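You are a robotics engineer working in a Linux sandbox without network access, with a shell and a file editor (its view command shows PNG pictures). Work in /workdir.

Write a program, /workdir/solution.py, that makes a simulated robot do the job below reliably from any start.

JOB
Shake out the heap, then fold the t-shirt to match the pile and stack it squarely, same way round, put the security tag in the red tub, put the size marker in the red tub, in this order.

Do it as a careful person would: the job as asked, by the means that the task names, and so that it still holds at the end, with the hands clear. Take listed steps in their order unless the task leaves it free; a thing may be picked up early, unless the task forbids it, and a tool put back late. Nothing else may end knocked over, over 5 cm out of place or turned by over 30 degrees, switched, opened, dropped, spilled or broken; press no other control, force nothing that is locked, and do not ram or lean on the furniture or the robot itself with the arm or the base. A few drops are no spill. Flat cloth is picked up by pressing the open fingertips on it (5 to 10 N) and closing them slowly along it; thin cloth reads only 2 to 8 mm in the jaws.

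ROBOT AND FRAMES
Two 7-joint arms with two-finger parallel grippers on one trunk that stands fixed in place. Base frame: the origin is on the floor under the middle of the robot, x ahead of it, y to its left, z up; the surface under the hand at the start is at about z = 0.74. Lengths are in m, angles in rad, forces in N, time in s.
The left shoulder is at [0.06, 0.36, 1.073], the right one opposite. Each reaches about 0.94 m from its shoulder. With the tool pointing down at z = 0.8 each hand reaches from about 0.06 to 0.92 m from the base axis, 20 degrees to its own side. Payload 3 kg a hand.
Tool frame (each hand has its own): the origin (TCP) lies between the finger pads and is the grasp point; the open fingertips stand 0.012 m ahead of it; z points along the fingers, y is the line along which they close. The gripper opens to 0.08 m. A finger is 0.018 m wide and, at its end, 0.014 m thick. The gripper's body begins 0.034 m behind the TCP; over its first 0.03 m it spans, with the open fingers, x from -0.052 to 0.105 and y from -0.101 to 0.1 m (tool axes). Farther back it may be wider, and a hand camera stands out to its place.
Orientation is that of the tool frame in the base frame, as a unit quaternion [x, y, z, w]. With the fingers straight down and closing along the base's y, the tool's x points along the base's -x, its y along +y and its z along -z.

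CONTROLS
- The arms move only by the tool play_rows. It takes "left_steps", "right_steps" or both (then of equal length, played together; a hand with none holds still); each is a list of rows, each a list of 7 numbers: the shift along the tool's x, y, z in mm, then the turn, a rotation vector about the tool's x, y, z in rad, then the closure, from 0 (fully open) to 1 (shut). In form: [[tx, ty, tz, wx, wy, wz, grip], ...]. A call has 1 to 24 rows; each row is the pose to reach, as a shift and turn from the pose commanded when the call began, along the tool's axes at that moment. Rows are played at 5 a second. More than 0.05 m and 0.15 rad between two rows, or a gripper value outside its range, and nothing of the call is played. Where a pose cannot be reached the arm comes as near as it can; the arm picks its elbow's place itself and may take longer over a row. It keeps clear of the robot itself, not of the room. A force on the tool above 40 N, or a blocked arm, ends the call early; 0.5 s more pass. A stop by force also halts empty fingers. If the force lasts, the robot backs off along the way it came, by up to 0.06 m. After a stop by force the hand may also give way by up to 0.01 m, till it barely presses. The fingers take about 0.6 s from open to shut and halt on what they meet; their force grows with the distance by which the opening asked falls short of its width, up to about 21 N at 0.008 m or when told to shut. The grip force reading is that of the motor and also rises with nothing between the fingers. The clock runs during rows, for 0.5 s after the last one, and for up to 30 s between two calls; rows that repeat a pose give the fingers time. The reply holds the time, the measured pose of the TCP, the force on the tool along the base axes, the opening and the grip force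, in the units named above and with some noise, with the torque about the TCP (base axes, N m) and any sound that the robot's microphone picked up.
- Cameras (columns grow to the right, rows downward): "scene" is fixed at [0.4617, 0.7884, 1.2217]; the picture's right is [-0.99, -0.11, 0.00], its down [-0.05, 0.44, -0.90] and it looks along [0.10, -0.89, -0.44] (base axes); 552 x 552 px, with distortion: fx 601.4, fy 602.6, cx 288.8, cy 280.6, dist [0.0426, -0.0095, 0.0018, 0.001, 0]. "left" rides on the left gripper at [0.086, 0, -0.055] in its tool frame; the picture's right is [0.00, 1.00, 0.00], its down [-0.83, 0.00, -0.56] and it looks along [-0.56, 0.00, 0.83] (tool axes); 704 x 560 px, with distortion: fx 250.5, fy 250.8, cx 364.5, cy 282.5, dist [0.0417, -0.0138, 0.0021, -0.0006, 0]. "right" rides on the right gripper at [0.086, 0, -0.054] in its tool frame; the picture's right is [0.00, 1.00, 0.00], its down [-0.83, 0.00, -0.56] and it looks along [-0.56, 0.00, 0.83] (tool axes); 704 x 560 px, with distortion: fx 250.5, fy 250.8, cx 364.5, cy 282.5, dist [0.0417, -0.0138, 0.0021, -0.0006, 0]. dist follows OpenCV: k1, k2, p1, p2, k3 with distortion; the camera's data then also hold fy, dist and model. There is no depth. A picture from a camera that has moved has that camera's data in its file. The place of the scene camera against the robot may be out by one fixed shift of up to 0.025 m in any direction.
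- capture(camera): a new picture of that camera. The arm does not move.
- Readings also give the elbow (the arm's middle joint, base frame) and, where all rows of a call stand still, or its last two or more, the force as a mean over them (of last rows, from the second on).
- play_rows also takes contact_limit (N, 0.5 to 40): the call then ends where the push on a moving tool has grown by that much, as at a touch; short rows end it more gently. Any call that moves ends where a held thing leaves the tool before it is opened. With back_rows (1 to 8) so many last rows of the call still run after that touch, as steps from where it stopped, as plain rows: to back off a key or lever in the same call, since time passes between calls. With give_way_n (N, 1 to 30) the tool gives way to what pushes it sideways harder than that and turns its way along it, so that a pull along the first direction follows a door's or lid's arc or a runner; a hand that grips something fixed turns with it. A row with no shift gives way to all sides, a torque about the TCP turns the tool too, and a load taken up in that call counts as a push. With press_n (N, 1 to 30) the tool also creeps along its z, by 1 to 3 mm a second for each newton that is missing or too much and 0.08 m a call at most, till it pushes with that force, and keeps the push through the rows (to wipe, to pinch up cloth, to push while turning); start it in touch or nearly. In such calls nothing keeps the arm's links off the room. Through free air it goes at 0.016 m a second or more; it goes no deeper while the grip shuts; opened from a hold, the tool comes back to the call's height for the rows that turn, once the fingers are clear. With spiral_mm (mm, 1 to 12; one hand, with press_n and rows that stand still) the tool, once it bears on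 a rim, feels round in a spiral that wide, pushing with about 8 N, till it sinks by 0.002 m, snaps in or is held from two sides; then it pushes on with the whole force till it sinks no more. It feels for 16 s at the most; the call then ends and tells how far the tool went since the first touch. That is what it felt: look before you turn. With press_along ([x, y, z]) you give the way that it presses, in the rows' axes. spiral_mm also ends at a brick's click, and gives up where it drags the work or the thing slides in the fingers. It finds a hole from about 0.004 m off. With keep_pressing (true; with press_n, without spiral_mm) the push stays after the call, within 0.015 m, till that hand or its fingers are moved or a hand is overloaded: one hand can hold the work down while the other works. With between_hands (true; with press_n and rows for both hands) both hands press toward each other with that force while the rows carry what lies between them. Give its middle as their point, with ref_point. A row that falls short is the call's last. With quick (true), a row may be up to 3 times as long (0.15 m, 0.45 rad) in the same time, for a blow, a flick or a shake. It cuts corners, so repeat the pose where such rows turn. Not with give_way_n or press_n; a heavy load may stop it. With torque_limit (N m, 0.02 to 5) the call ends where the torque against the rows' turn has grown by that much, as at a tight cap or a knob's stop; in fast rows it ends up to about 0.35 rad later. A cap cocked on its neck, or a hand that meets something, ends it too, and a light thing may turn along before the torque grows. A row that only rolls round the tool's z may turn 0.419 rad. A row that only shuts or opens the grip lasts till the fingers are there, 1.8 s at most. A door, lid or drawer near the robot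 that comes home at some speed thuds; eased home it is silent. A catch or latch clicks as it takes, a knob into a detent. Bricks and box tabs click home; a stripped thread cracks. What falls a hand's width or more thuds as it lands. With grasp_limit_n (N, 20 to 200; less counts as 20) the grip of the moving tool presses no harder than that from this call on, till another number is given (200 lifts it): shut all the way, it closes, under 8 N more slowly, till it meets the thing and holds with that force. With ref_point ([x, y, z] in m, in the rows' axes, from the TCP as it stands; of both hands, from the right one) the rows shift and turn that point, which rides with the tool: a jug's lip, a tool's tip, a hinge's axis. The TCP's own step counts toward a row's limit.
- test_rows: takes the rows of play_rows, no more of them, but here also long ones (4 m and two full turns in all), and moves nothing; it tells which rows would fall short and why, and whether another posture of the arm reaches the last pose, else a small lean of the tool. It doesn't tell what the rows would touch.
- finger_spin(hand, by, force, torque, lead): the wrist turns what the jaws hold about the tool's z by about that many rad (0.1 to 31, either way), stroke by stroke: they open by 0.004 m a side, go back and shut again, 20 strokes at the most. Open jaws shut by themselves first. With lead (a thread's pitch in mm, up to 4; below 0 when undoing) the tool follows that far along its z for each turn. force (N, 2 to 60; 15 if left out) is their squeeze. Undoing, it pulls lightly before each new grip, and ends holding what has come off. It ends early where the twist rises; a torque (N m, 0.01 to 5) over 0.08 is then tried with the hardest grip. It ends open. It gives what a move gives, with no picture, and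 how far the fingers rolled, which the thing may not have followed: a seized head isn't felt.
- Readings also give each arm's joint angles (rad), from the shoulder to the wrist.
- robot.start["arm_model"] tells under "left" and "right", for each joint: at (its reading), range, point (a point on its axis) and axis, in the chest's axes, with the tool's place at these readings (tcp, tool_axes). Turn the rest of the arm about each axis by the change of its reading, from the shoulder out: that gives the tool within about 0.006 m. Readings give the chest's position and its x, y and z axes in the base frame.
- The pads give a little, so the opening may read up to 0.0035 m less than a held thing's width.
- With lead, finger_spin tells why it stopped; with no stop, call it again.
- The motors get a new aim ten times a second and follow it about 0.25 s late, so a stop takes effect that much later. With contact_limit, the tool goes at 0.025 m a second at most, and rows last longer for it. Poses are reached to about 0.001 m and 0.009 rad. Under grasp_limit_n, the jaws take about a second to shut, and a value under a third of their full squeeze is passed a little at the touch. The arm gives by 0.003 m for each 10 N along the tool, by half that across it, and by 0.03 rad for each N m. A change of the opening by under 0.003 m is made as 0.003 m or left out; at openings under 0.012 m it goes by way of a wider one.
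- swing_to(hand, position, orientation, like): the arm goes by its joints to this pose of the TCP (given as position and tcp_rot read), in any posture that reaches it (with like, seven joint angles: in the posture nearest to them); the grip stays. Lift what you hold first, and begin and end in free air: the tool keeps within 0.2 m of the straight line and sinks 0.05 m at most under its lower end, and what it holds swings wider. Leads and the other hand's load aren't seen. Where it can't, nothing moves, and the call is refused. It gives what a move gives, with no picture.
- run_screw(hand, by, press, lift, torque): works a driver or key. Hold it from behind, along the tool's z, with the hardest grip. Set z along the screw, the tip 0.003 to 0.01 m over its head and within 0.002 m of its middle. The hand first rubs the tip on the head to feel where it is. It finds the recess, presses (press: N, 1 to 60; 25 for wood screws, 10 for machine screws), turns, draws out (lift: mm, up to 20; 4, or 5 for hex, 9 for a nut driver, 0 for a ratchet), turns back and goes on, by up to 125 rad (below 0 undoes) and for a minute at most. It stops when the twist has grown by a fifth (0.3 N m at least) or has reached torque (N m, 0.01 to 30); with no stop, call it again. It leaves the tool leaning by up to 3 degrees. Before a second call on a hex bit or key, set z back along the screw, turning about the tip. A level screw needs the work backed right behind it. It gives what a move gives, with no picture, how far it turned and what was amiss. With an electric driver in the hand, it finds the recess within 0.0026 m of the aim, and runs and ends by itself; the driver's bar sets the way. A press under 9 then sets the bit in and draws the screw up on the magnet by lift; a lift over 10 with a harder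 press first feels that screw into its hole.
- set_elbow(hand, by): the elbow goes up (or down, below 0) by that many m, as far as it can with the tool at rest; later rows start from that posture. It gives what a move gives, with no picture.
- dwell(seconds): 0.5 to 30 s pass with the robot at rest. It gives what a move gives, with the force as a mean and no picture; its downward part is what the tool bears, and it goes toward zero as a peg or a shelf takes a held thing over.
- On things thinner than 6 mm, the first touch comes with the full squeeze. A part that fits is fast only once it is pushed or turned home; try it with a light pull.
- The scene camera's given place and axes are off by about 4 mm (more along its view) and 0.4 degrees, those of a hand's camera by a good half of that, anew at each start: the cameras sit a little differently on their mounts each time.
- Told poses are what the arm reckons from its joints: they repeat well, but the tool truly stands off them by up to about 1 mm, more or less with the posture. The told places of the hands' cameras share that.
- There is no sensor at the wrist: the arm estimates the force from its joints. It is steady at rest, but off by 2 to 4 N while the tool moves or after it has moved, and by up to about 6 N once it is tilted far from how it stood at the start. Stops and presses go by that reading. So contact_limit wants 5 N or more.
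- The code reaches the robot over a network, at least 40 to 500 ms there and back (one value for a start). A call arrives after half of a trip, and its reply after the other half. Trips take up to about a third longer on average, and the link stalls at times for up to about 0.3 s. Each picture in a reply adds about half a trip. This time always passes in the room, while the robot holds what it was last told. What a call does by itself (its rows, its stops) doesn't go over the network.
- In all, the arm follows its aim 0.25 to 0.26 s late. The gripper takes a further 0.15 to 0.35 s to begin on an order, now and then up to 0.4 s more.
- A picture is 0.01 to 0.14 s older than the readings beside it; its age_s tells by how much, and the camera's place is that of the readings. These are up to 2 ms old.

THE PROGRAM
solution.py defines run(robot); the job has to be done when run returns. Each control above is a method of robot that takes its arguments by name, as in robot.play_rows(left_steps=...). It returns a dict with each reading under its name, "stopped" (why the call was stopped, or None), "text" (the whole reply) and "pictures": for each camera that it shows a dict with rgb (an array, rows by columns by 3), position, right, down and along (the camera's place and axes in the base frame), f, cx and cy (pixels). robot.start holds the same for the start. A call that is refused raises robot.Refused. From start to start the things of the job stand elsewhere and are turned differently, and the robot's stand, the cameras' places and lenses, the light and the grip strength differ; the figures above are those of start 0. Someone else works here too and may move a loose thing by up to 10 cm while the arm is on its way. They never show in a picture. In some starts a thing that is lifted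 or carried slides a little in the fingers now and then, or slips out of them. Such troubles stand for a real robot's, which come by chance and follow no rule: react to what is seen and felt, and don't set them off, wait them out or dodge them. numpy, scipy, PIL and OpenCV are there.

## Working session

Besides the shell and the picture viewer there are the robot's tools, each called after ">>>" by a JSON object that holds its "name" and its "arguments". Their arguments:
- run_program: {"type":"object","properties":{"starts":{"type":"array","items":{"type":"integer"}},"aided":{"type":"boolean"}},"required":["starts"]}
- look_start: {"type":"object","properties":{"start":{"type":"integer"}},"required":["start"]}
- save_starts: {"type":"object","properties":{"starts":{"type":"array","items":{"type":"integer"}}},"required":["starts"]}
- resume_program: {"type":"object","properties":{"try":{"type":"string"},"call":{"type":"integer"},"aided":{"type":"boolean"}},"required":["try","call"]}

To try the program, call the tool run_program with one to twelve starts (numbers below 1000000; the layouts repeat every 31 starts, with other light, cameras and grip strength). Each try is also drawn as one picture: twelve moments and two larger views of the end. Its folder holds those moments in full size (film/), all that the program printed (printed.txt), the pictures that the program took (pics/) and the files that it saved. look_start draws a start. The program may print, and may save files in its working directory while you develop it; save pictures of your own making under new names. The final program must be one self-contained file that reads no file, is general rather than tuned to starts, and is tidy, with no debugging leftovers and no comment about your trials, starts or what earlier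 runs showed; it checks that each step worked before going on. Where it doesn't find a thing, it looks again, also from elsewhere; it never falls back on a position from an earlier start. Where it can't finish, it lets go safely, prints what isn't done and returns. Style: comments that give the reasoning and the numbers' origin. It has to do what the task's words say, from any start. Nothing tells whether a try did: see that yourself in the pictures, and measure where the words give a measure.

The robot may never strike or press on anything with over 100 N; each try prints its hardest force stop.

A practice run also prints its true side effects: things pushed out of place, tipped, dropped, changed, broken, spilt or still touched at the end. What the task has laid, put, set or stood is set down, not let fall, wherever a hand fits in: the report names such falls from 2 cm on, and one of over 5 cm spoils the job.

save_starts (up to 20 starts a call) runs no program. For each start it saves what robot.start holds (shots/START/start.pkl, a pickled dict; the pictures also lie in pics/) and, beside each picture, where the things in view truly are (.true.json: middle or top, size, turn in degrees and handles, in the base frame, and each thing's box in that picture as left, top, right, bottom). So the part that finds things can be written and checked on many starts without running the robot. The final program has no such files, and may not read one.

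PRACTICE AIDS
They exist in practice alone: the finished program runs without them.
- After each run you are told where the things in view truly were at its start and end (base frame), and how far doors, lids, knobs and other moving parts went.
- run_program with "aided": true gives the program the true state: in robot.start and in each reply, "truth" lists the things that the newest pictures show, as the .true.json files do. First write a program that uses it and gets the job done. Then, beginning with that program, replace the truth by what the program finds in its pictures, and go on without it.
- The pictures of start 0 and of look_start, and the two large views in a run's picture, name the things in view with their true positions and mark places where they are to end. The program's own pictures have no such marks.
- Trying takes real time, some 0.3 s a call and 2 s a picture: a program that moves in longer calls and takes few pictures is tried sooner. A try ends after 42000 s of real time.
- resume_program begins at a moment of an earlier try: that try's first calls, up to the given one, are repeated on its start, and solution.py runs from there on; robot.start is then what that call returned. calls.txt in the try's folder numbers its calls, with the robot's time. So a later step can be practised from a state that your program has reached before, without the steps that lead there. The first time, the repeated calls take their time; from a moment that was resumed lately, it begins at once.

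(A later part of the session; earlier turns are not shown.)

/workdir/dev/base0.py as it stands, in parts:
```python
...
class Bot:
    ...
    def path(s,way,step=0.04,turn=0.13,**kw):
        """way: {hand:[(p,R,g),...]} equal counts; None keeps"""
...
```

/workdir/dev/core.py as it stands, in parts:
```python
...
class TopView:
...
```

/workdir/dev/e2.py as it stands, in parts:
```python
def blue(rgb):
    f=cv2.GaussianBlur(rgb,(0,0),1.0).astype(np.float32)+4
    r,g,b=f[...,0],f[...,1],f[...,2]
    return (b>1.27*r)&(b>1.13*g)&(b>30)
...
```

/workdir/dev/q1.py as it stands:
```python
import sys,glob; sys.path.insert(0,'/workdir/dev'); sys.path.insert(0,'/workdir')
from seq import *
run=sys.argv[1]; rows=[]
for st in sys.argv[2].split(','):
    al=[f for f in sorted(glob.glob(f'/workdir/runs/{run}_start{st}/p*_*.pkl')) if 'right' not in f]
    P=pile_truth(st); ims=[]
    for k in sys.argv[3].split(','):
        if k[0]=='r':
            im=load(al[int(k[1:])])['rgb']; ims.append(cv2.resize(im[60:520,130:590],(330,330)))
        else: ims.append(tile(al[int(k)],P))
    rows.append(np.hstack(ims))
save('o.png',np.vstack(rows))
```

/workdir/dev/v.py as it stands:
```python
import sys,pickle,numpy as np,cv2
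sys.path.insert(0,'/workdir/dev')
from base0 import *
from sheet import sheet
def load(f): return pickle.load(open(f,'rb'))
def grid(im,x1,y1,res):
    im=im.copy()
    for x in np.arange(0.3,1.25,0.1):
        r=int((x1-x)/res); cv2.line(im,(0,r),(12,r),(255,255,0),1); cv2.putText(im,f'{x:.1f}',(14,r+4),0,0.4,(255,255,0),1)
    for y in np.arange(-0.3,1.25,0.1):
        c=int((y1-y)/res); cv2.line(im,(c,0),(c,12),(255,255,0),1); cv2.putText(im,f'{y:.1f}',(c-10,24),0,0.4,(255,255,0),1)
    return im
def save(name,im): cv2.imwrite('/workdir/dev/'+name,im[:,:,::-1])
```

View /workdir/dev/o.png

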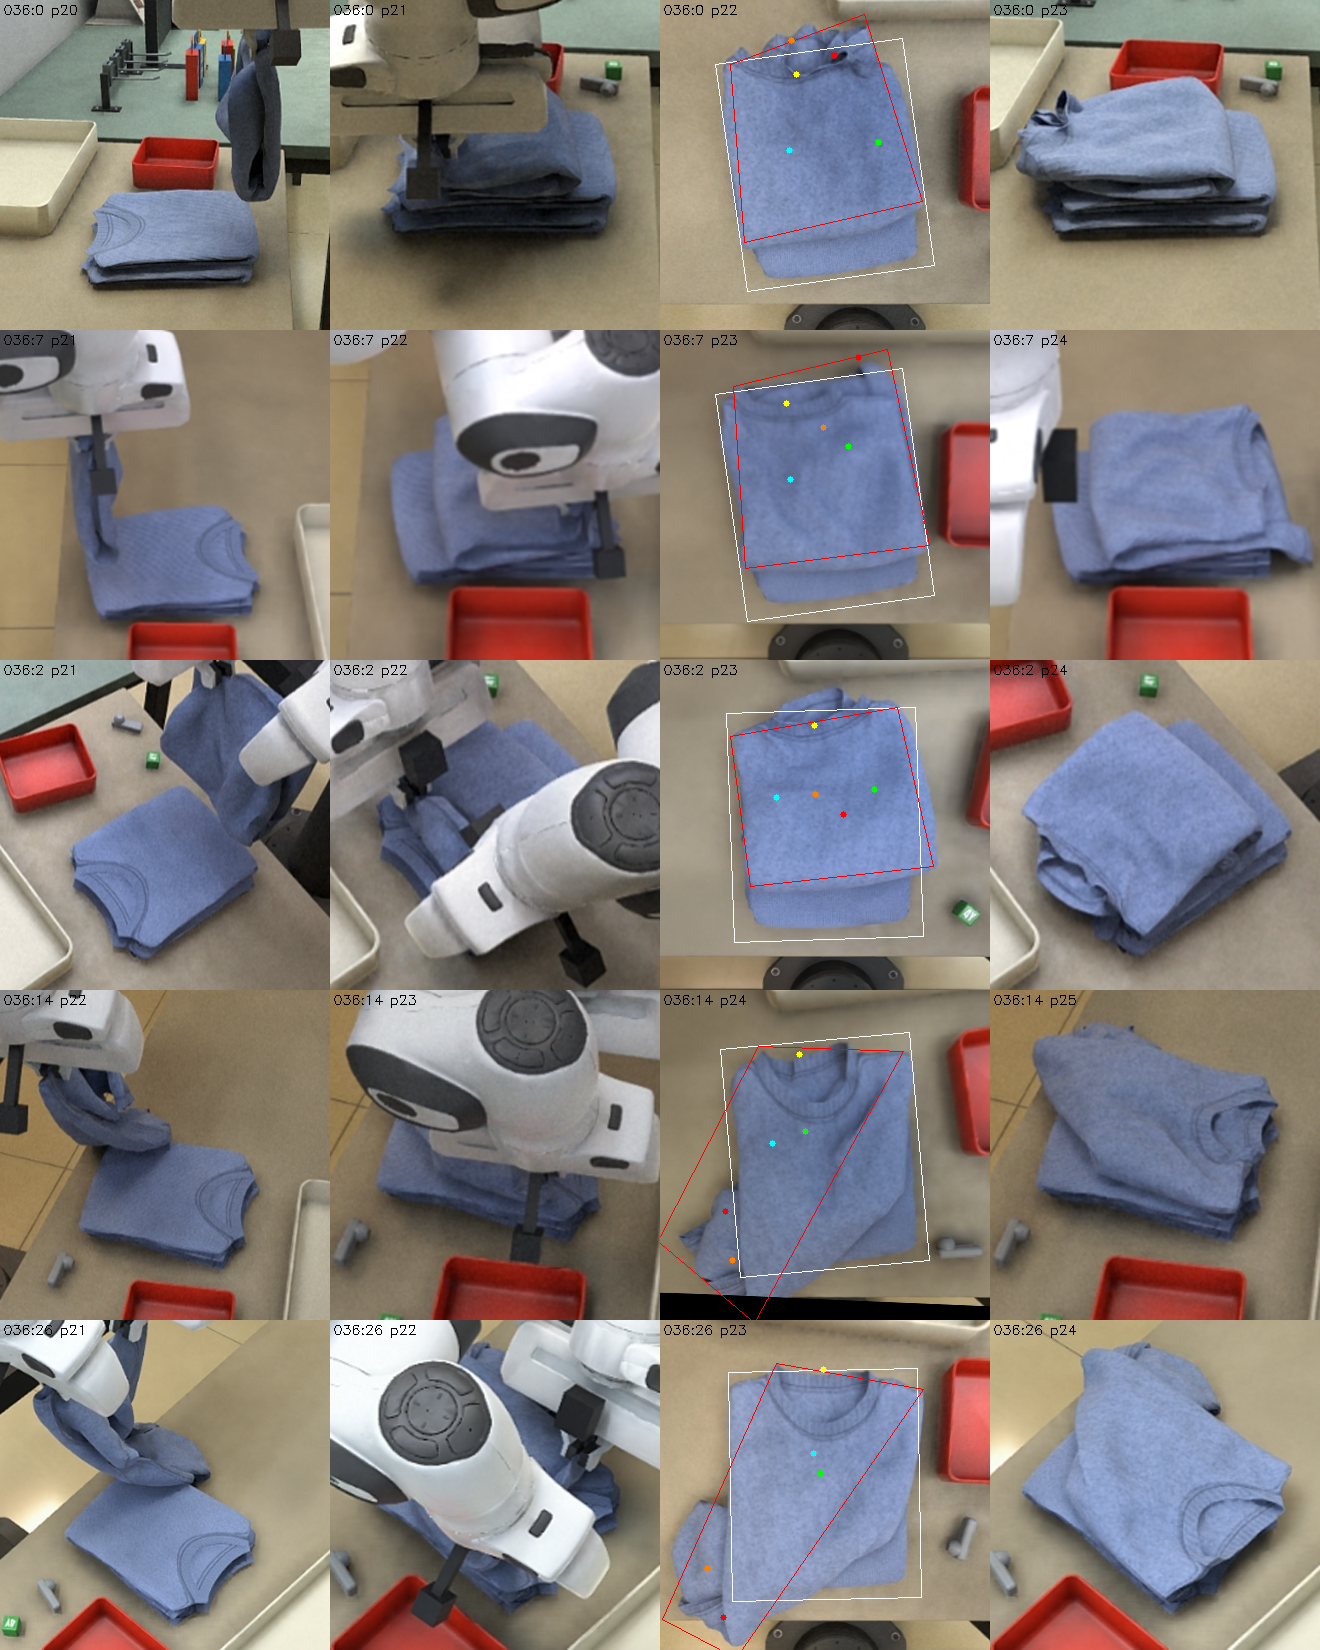

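```bash
cd /workdir
for p in "5 101 107" "20 94 100" "26 92 94" "3 83 93" "14 75 81" "16 68 74" "16 93 98" "1 83 88"; do set -- $p; echo "#$1"; awk -v a=$2 -v b=$3 '/^[0-9]/{on=($1>=a&&$1<=b)} on' runs/036_start$1/moves.txt | cut -c1-250 | sed -e 's/q \[.*//' ; done
```

```text
#5
101 220.6 {'quick': True} | l n11 [0.8312, 0.4182, 0.7621] gap 0.04 F [0.8, 1.1, 2.5] 
102 222.4 {'press_n': 7} | l n4 [0.8313, 0.4181, 0.757] gap 0.0 F [-0.2, -1.2, 1.9] 
103 223.6 {} | l n1 [0.8313, 0.4182, 0.7569] gap 0.0221 F [-0.3, -1.2, 1.9] 
104 224.9 {} | l n3 [0.8315, 0.4179, 0.8469] gap 0.0221 F [0.3, -2.0, 0.9] 
105 226.4 {'quick': True} | l n5 [0.8252, 0.4218, 0.7631] gap 0.04 F [-1.1, -0.9, 2.0] 
106 228.2 {'press_n': 7} | l n4 [0.8249, 0.4219, 0.7582] gap 0.0 F [1.1, -1.8, 1.4] 
107 229.4 {} | l n1 [0.8249, 0.4219, 0.7582] gap 0.0221 F [1.0, -1.8, 1.4] 
#20
94 210.4 {'quick': True} | l n11 [0.8287, 0.4047, 0.764] gap 0.04 F [-0.2, -1.1, 0.9] 
95 212.3 {'press_n': 7} | l n4 [0.8279, 0.4047, 0.7569] gap 0.0 F [-0.9, -0.2, -0.2] 
96 214.3 {} | l n1 [0.8279, 0.4048, 0.7589] gap 0.022 F [0.3, -1.9, 1.7] 
97 215.6 {} | l n3 [0.8271, 0.4059, 0.8482] gap 0.022 F [-1.3, -1.9, 2.6] 
98 217.3 {'quick': True} | l n5 [0.8192, 0.4085, 0.7634] gap 0.04 F [0.3, -0.3, 1.9] 
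99 219.2 {'press_n': 7} | l n4 [0.8192, 0.4084, 0.758] gap 0.0 F [-1.4, -0.5, 2.8] 
100 220.2 {} | l n1 [0.8192, 0.4084, 0.7581] gap 0.022 F [-1.2, -0.5, 2.8] 
#26
92 199.7 {'quick': True} | l n11 [0.8332, 0.4118, 0.7631] gap 0.0401 F [0.5, 1.0, 0.9] 
93 202.2 {'press_n': 7} | l n4 [0.833, 0.4122, 0.7545] gap 0.0024 F [-0.4, 1.1, 7.3] 
94 206.8 {} | l n20 [0.4616, 0.5261, 0.7758] gap 0.0024 F [2.4, 1.0, 2.0] 
#3
83 173.5 {'quick': True} | l n7 [0.476, 0.28, 0.7674] gap 0.0292 F [-1.5, 2.5, 10.2] 
84 175.2 {'press_n': 7} | l n4 [0.4751, 0.2793, 0.764] gap 0.0 F [0.2, -1.1, 1.0] 
85 176.4 {} | l n1 [0.4751, 0.2794, 0.764] gap 0.0218 F [0.1, -1.1, 1.1] 
86 177.8 {} | l n4 [0.4748, 0.2789, 0.8537] gap 0.0218 F [1.2, -0.5, 0.6] 
87 179.3 {'quick': True} | l n5 [0.4773, 0.285, 0.763] gap 0.03 F [0.0, -1.0, 1.2] 
88 181.5 {'press_n': 7} | l n4 [0.4774, 0.2855, 0.7549] gap 0.0 F [-2.4, -1.4, 7.7] 
89 183.1 {} | l n1 [0.4777, 0.2859, 0.7553] gap 0.0215 F [-0.4, -0.8, 3.9] 
90 185.2 {} | l n4 [0.4771, 0.2844, 0.8417] gap 0.0218 F [-0.8, -1.4, 1.1] 
91 186.8 {'quick': True} | l n5 [0.4776, 0.2916, 0.7626] gap 0.03 F [0.0, -2.3, 0.2] 
92 188.6 {'press_n': 7} | l n4 [0.4785, 0.2913, 0.755] gap 0.0019 F [-0.9, -0.9, 5.8] 
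93 191.5 {} | l n12 [0.5285, 0.528, 0.7646] gap 0.0019 F [-0.8, -1.6, 0.0] 
#14
75 176.2 {'quick': True} | l n7 [0.4682, 0.2766, 0.7644] gap 0.0294 F [1.1, 1.0, 2.1] 
76 180.0 {'press_n': 7} | l n4 [0.4685, 0.2774, 0.7553] gap 0.0 F [-1.0, 1.0, 7.5] 
77 181.9 {} | l n1 [0.4685, 0.2774, 0.7555] gap 0.022 F [-1.4, 2.5, 3.2] 
78 183.3 {} | l n3 [0.4681, 0.277, 0.8437] gap 0.022 F [0.0, 1.7, 0.8] 
79 185.0 {'quick': True} | l n5 [0.4707, 0.2835, 0.7627] gap 0.0301 F [0.9, -0.1, 1.6] 
80 187.8 {'press_n': 7} | l n4 [0.4706, 0.2835, 0.7579] gap 0.0021 F [-1.0, -0.5, 6.5] 
81 191.0 {} | l n12 [0.5136, 0.5167, 0.7669] gap 0.0021 F [-0.6, 0.7, 2.5] 
#16
68 149.3 {'quick': True} | l n7 [0.4796, 0.2895, 0.7637] gap 0.0297 F [-0.7, -0.2, 2.4] 
69 153.2 {'press_n': 7} | l n4 [0.4797, 0.2893, 0.7547] gap 0.0 F [-1.3, -0.8, 7.1] 
70 155.2 {} | l n1 [0.4796, 0.2892, 0.7555] gap 0.022 F [-0.7, -1.2, 2.2] 
71 156.6 {} | l n4 [0.4794, 0.2891, 0.8427] gap 0.022 F [-0.1, 0.2, 0.2] 
72 158.3 {'quick': True} | l n5 [0.4826, 0.2958, 0.7633] gap 0.0301 F [-0.3, -0.9, 2.1] 
73 160.8 {'press_n': 7} | l n4 [0.4826, 0.2959, 0.7583] gap 0.0018 F [-1.1, 0.4, 6.9] 
74 163.7 {} | l n11 [0.5263, 0.5213, 0.7659] gap 0.0018 F [-1.3, 1.0, 2.7] 
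#16
93 197.6 {'quick': True} | l n8 [0.7714, 0.6186, 0.7649] gap 0.0297 F [-1.2, 0.3, 2.0] 
94 200.3 {'press_n': 7} | l n4 [0.772, 0.62, 0.7575] gap 0.0018 F [-1.5, 0.1, 6.4] 
95 202.3 {} | l n6 [0.8614, 0.5084, 0.7654] gap 0.0018 F [-1.5, 1.6, 2.2] 
96 208.8 {} | l n1 [0.862, 0.5081, 0.7639] gap 0.0227 F [-1.4, 1.7, 2.3] 
97 210.2 {} | l n6 [0.8803, 0.4844, 0.7638] gap 0.0227 F [-1.0, 0.4, 1.6] 
      ['left hand out of reach, approached as far as the arm can: row 3 (row 3: the arm is stretched; short by 0.003 m and 0.0 rad)']
#1
83 190.9 {'quick': True} | l n8 [0.7912, 0.5715, 0.7643] gap 0.0294 F [-0.2, 0.8, 0.2] 
84 193.6 {'press_n': 7} | l n4 [0.7919, 0.5712, 0.7552] gap 0.0031 F [-1.1, 0.8, 6.4] 
85 195.7 {} | l n6 [0.8587, 0.4449, 0.764] gap 0.0031 F [-1.5, 2.1, 0.6] 
86 197.1 {} | l n1 [0.8586, 0.4451, 0.7645] gap 0.0221 F [-1.1, 2.0, 0.4] 
87 198.8 {} | l n6 [0.8736, 0.4154, 0.7642] gap 0.0221 F [-1.5, 2.4, 1.7] 
      ['left hand out of reach, approached as far as the arm can: row 4 (row 4: the arm is stretched; short by 0.012 m and 0.0 rad)']
```

```bash
cd /workdir; python3 dev/q1.py 036 3,11,1,16,5,20 -6,-5,-4,-3,-2,-1
```

```text
(no output)
```

View /workdir/dev/o.png

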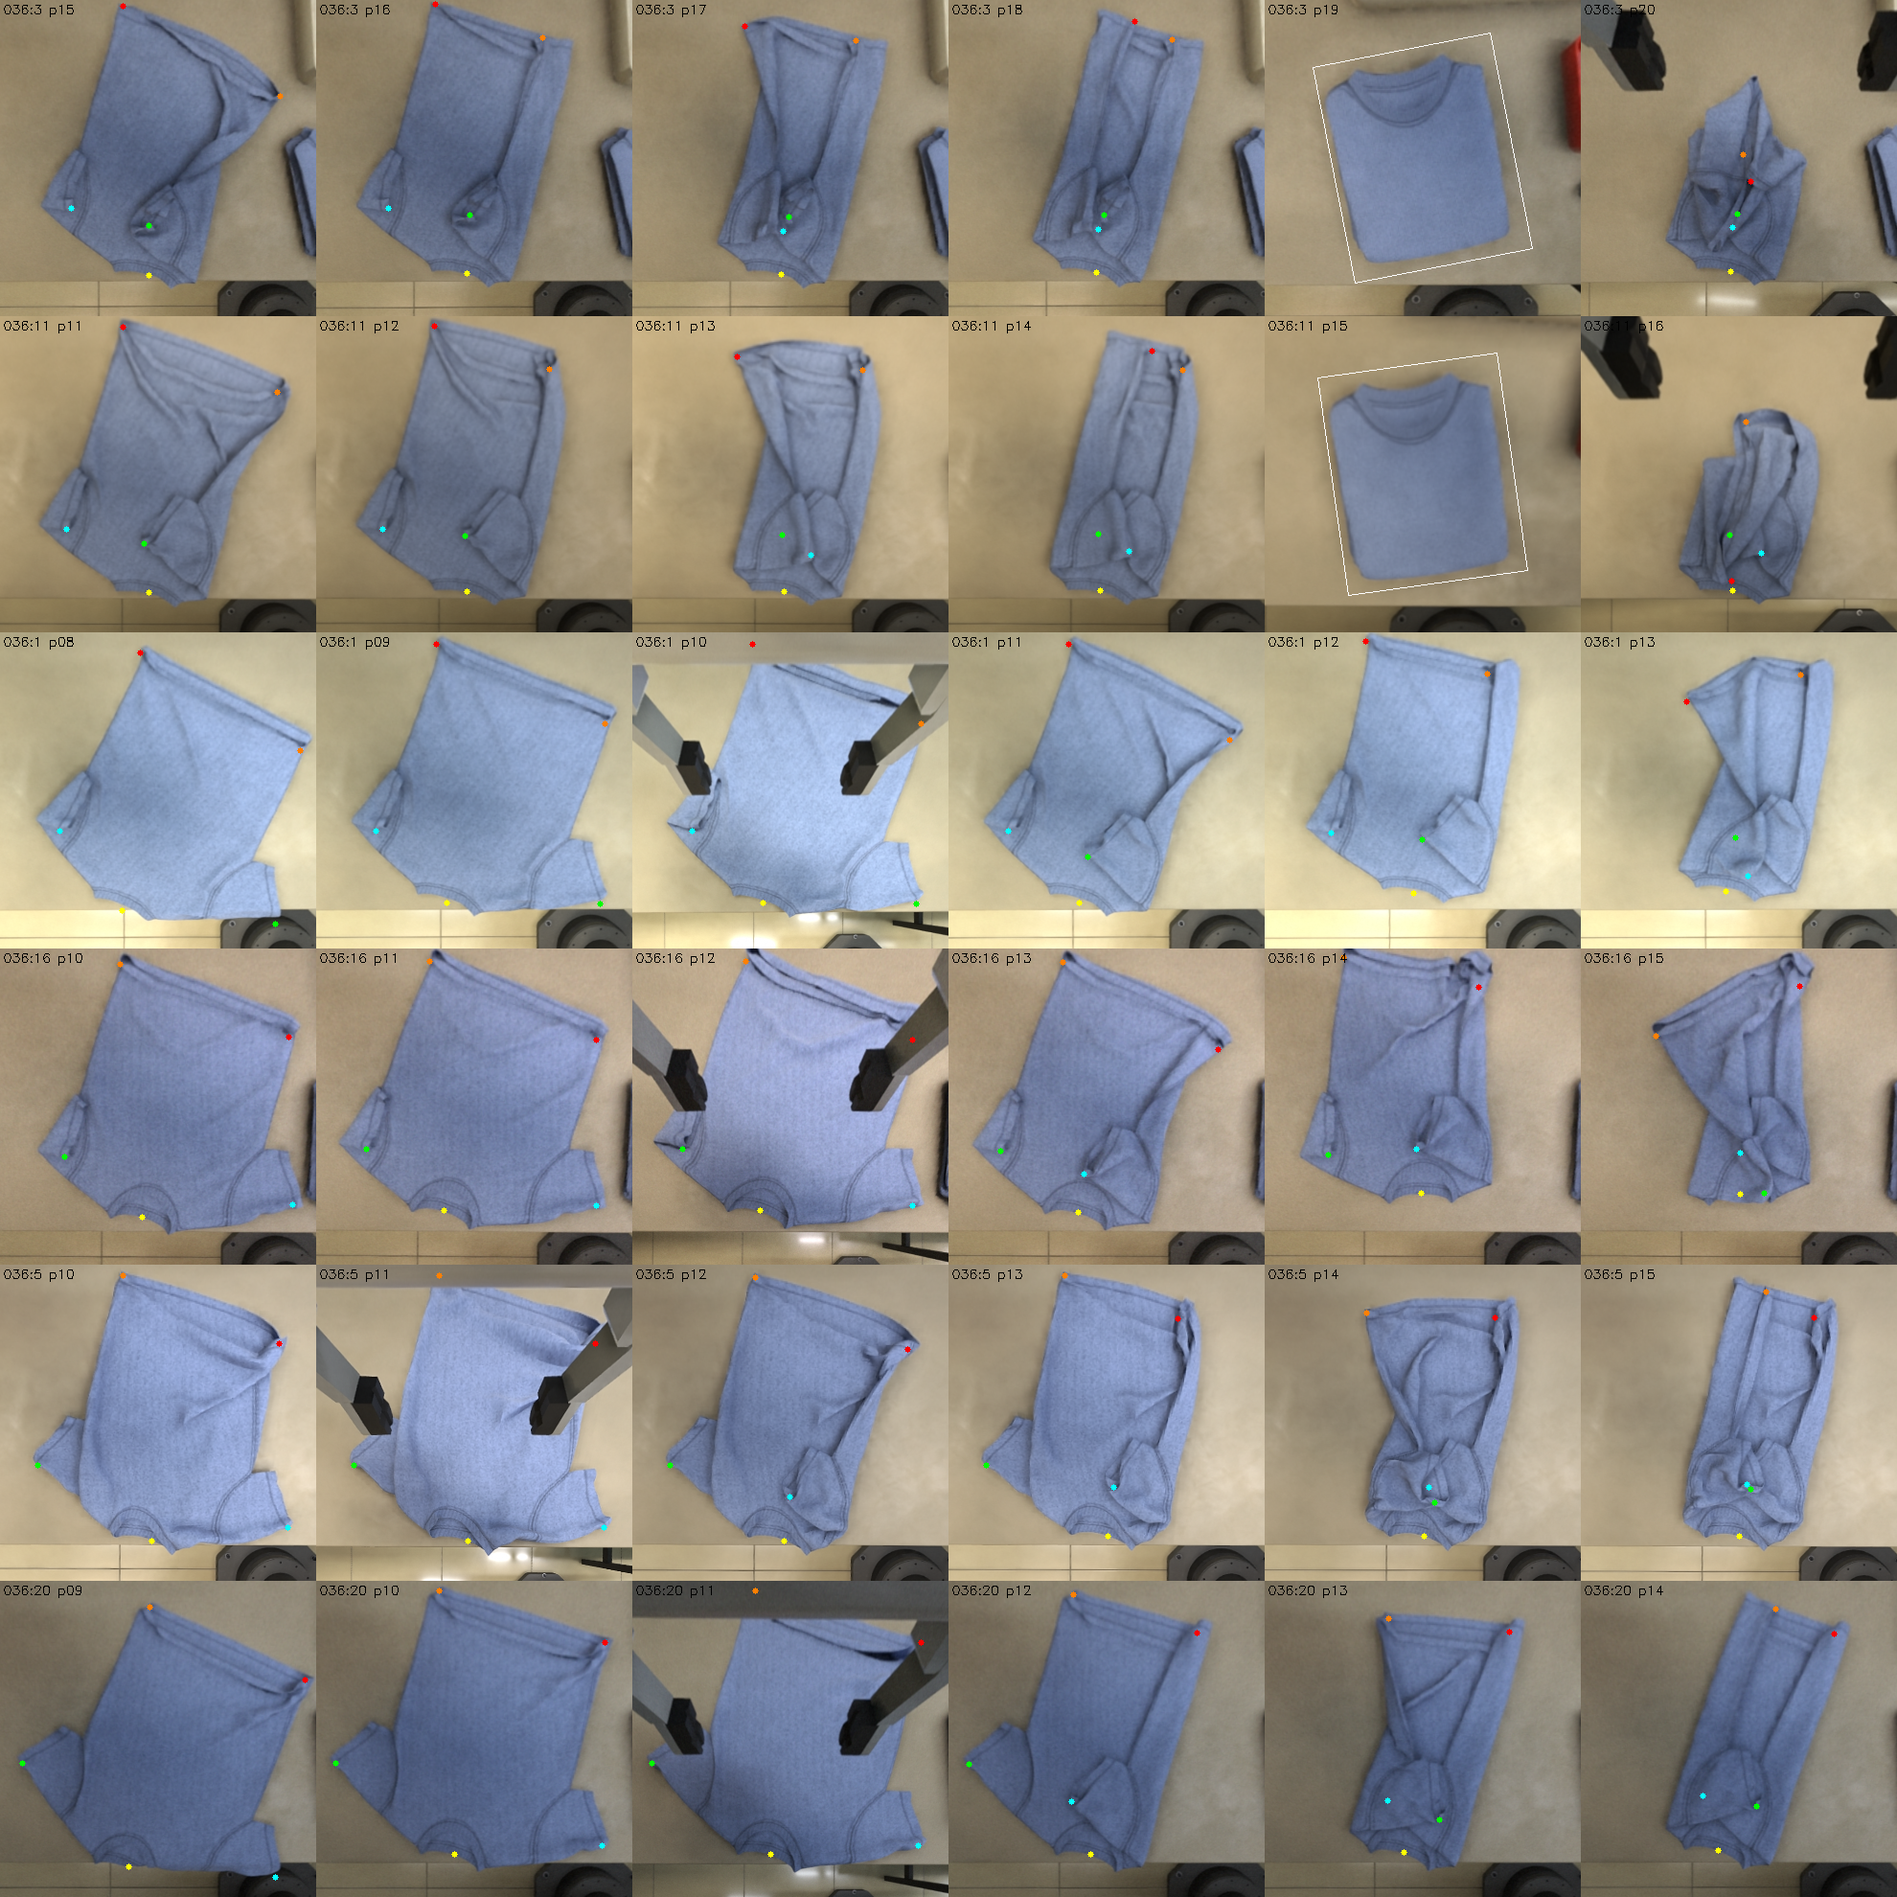

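```bash
cd /workdir; cat > dev/q2.py <<'E'
import sys,glob; sys.path.insert(0,'/workdir/dev'); sys.path.insert(0,'/workdir')
from seq import *
# q2.py cols half run:start:p:x:y ...
cols=int(sys.argv[1]); half=float(sys.argv[2]); ims=[]; N=420
for s in sys.argv[3:]:
    run,st,p,x,y=s.split(':'); pic=load(glob.glob(f'/workdir/runs/{run}_start{st}/p{int(p):02d}_*.pkl')[0])
    v=S.TopView(pic,np.array([float(x),float(y)]),(half,half),0.748,2*half/N); im=v.rgb[:N,:N]
    m=im[v.blue()[:N,:N]].mean(); im=np.clip((im-m)*2+130,0,255).astype(np.uint8)[::-1,::-1].copy()
    cv2.putText(im,f'{st} p{p}',(3,14),0,0.5,(0,0,0),1); ims.append(im)
while len(ims)%cols: ims.append(np.zeros_like(ims[0]))
save('o.png',np.vstack([np.hstack(ims[k:k+cols]) for k in range(0,len(ims),cols)]))
E
python3 dev/q2.py 4 0.15 036:3:18:0.75:0.45 036:14:16:0.75:0.45 036:26:15:0.75:0.45 036:7:15:0.75:0.43 036:3:20:0.56:0.49 036:14:18:0.56:0.49 036:26:17:0.55:0.5 036:7:17:0.55:0.5
```

```text
(no output)
```

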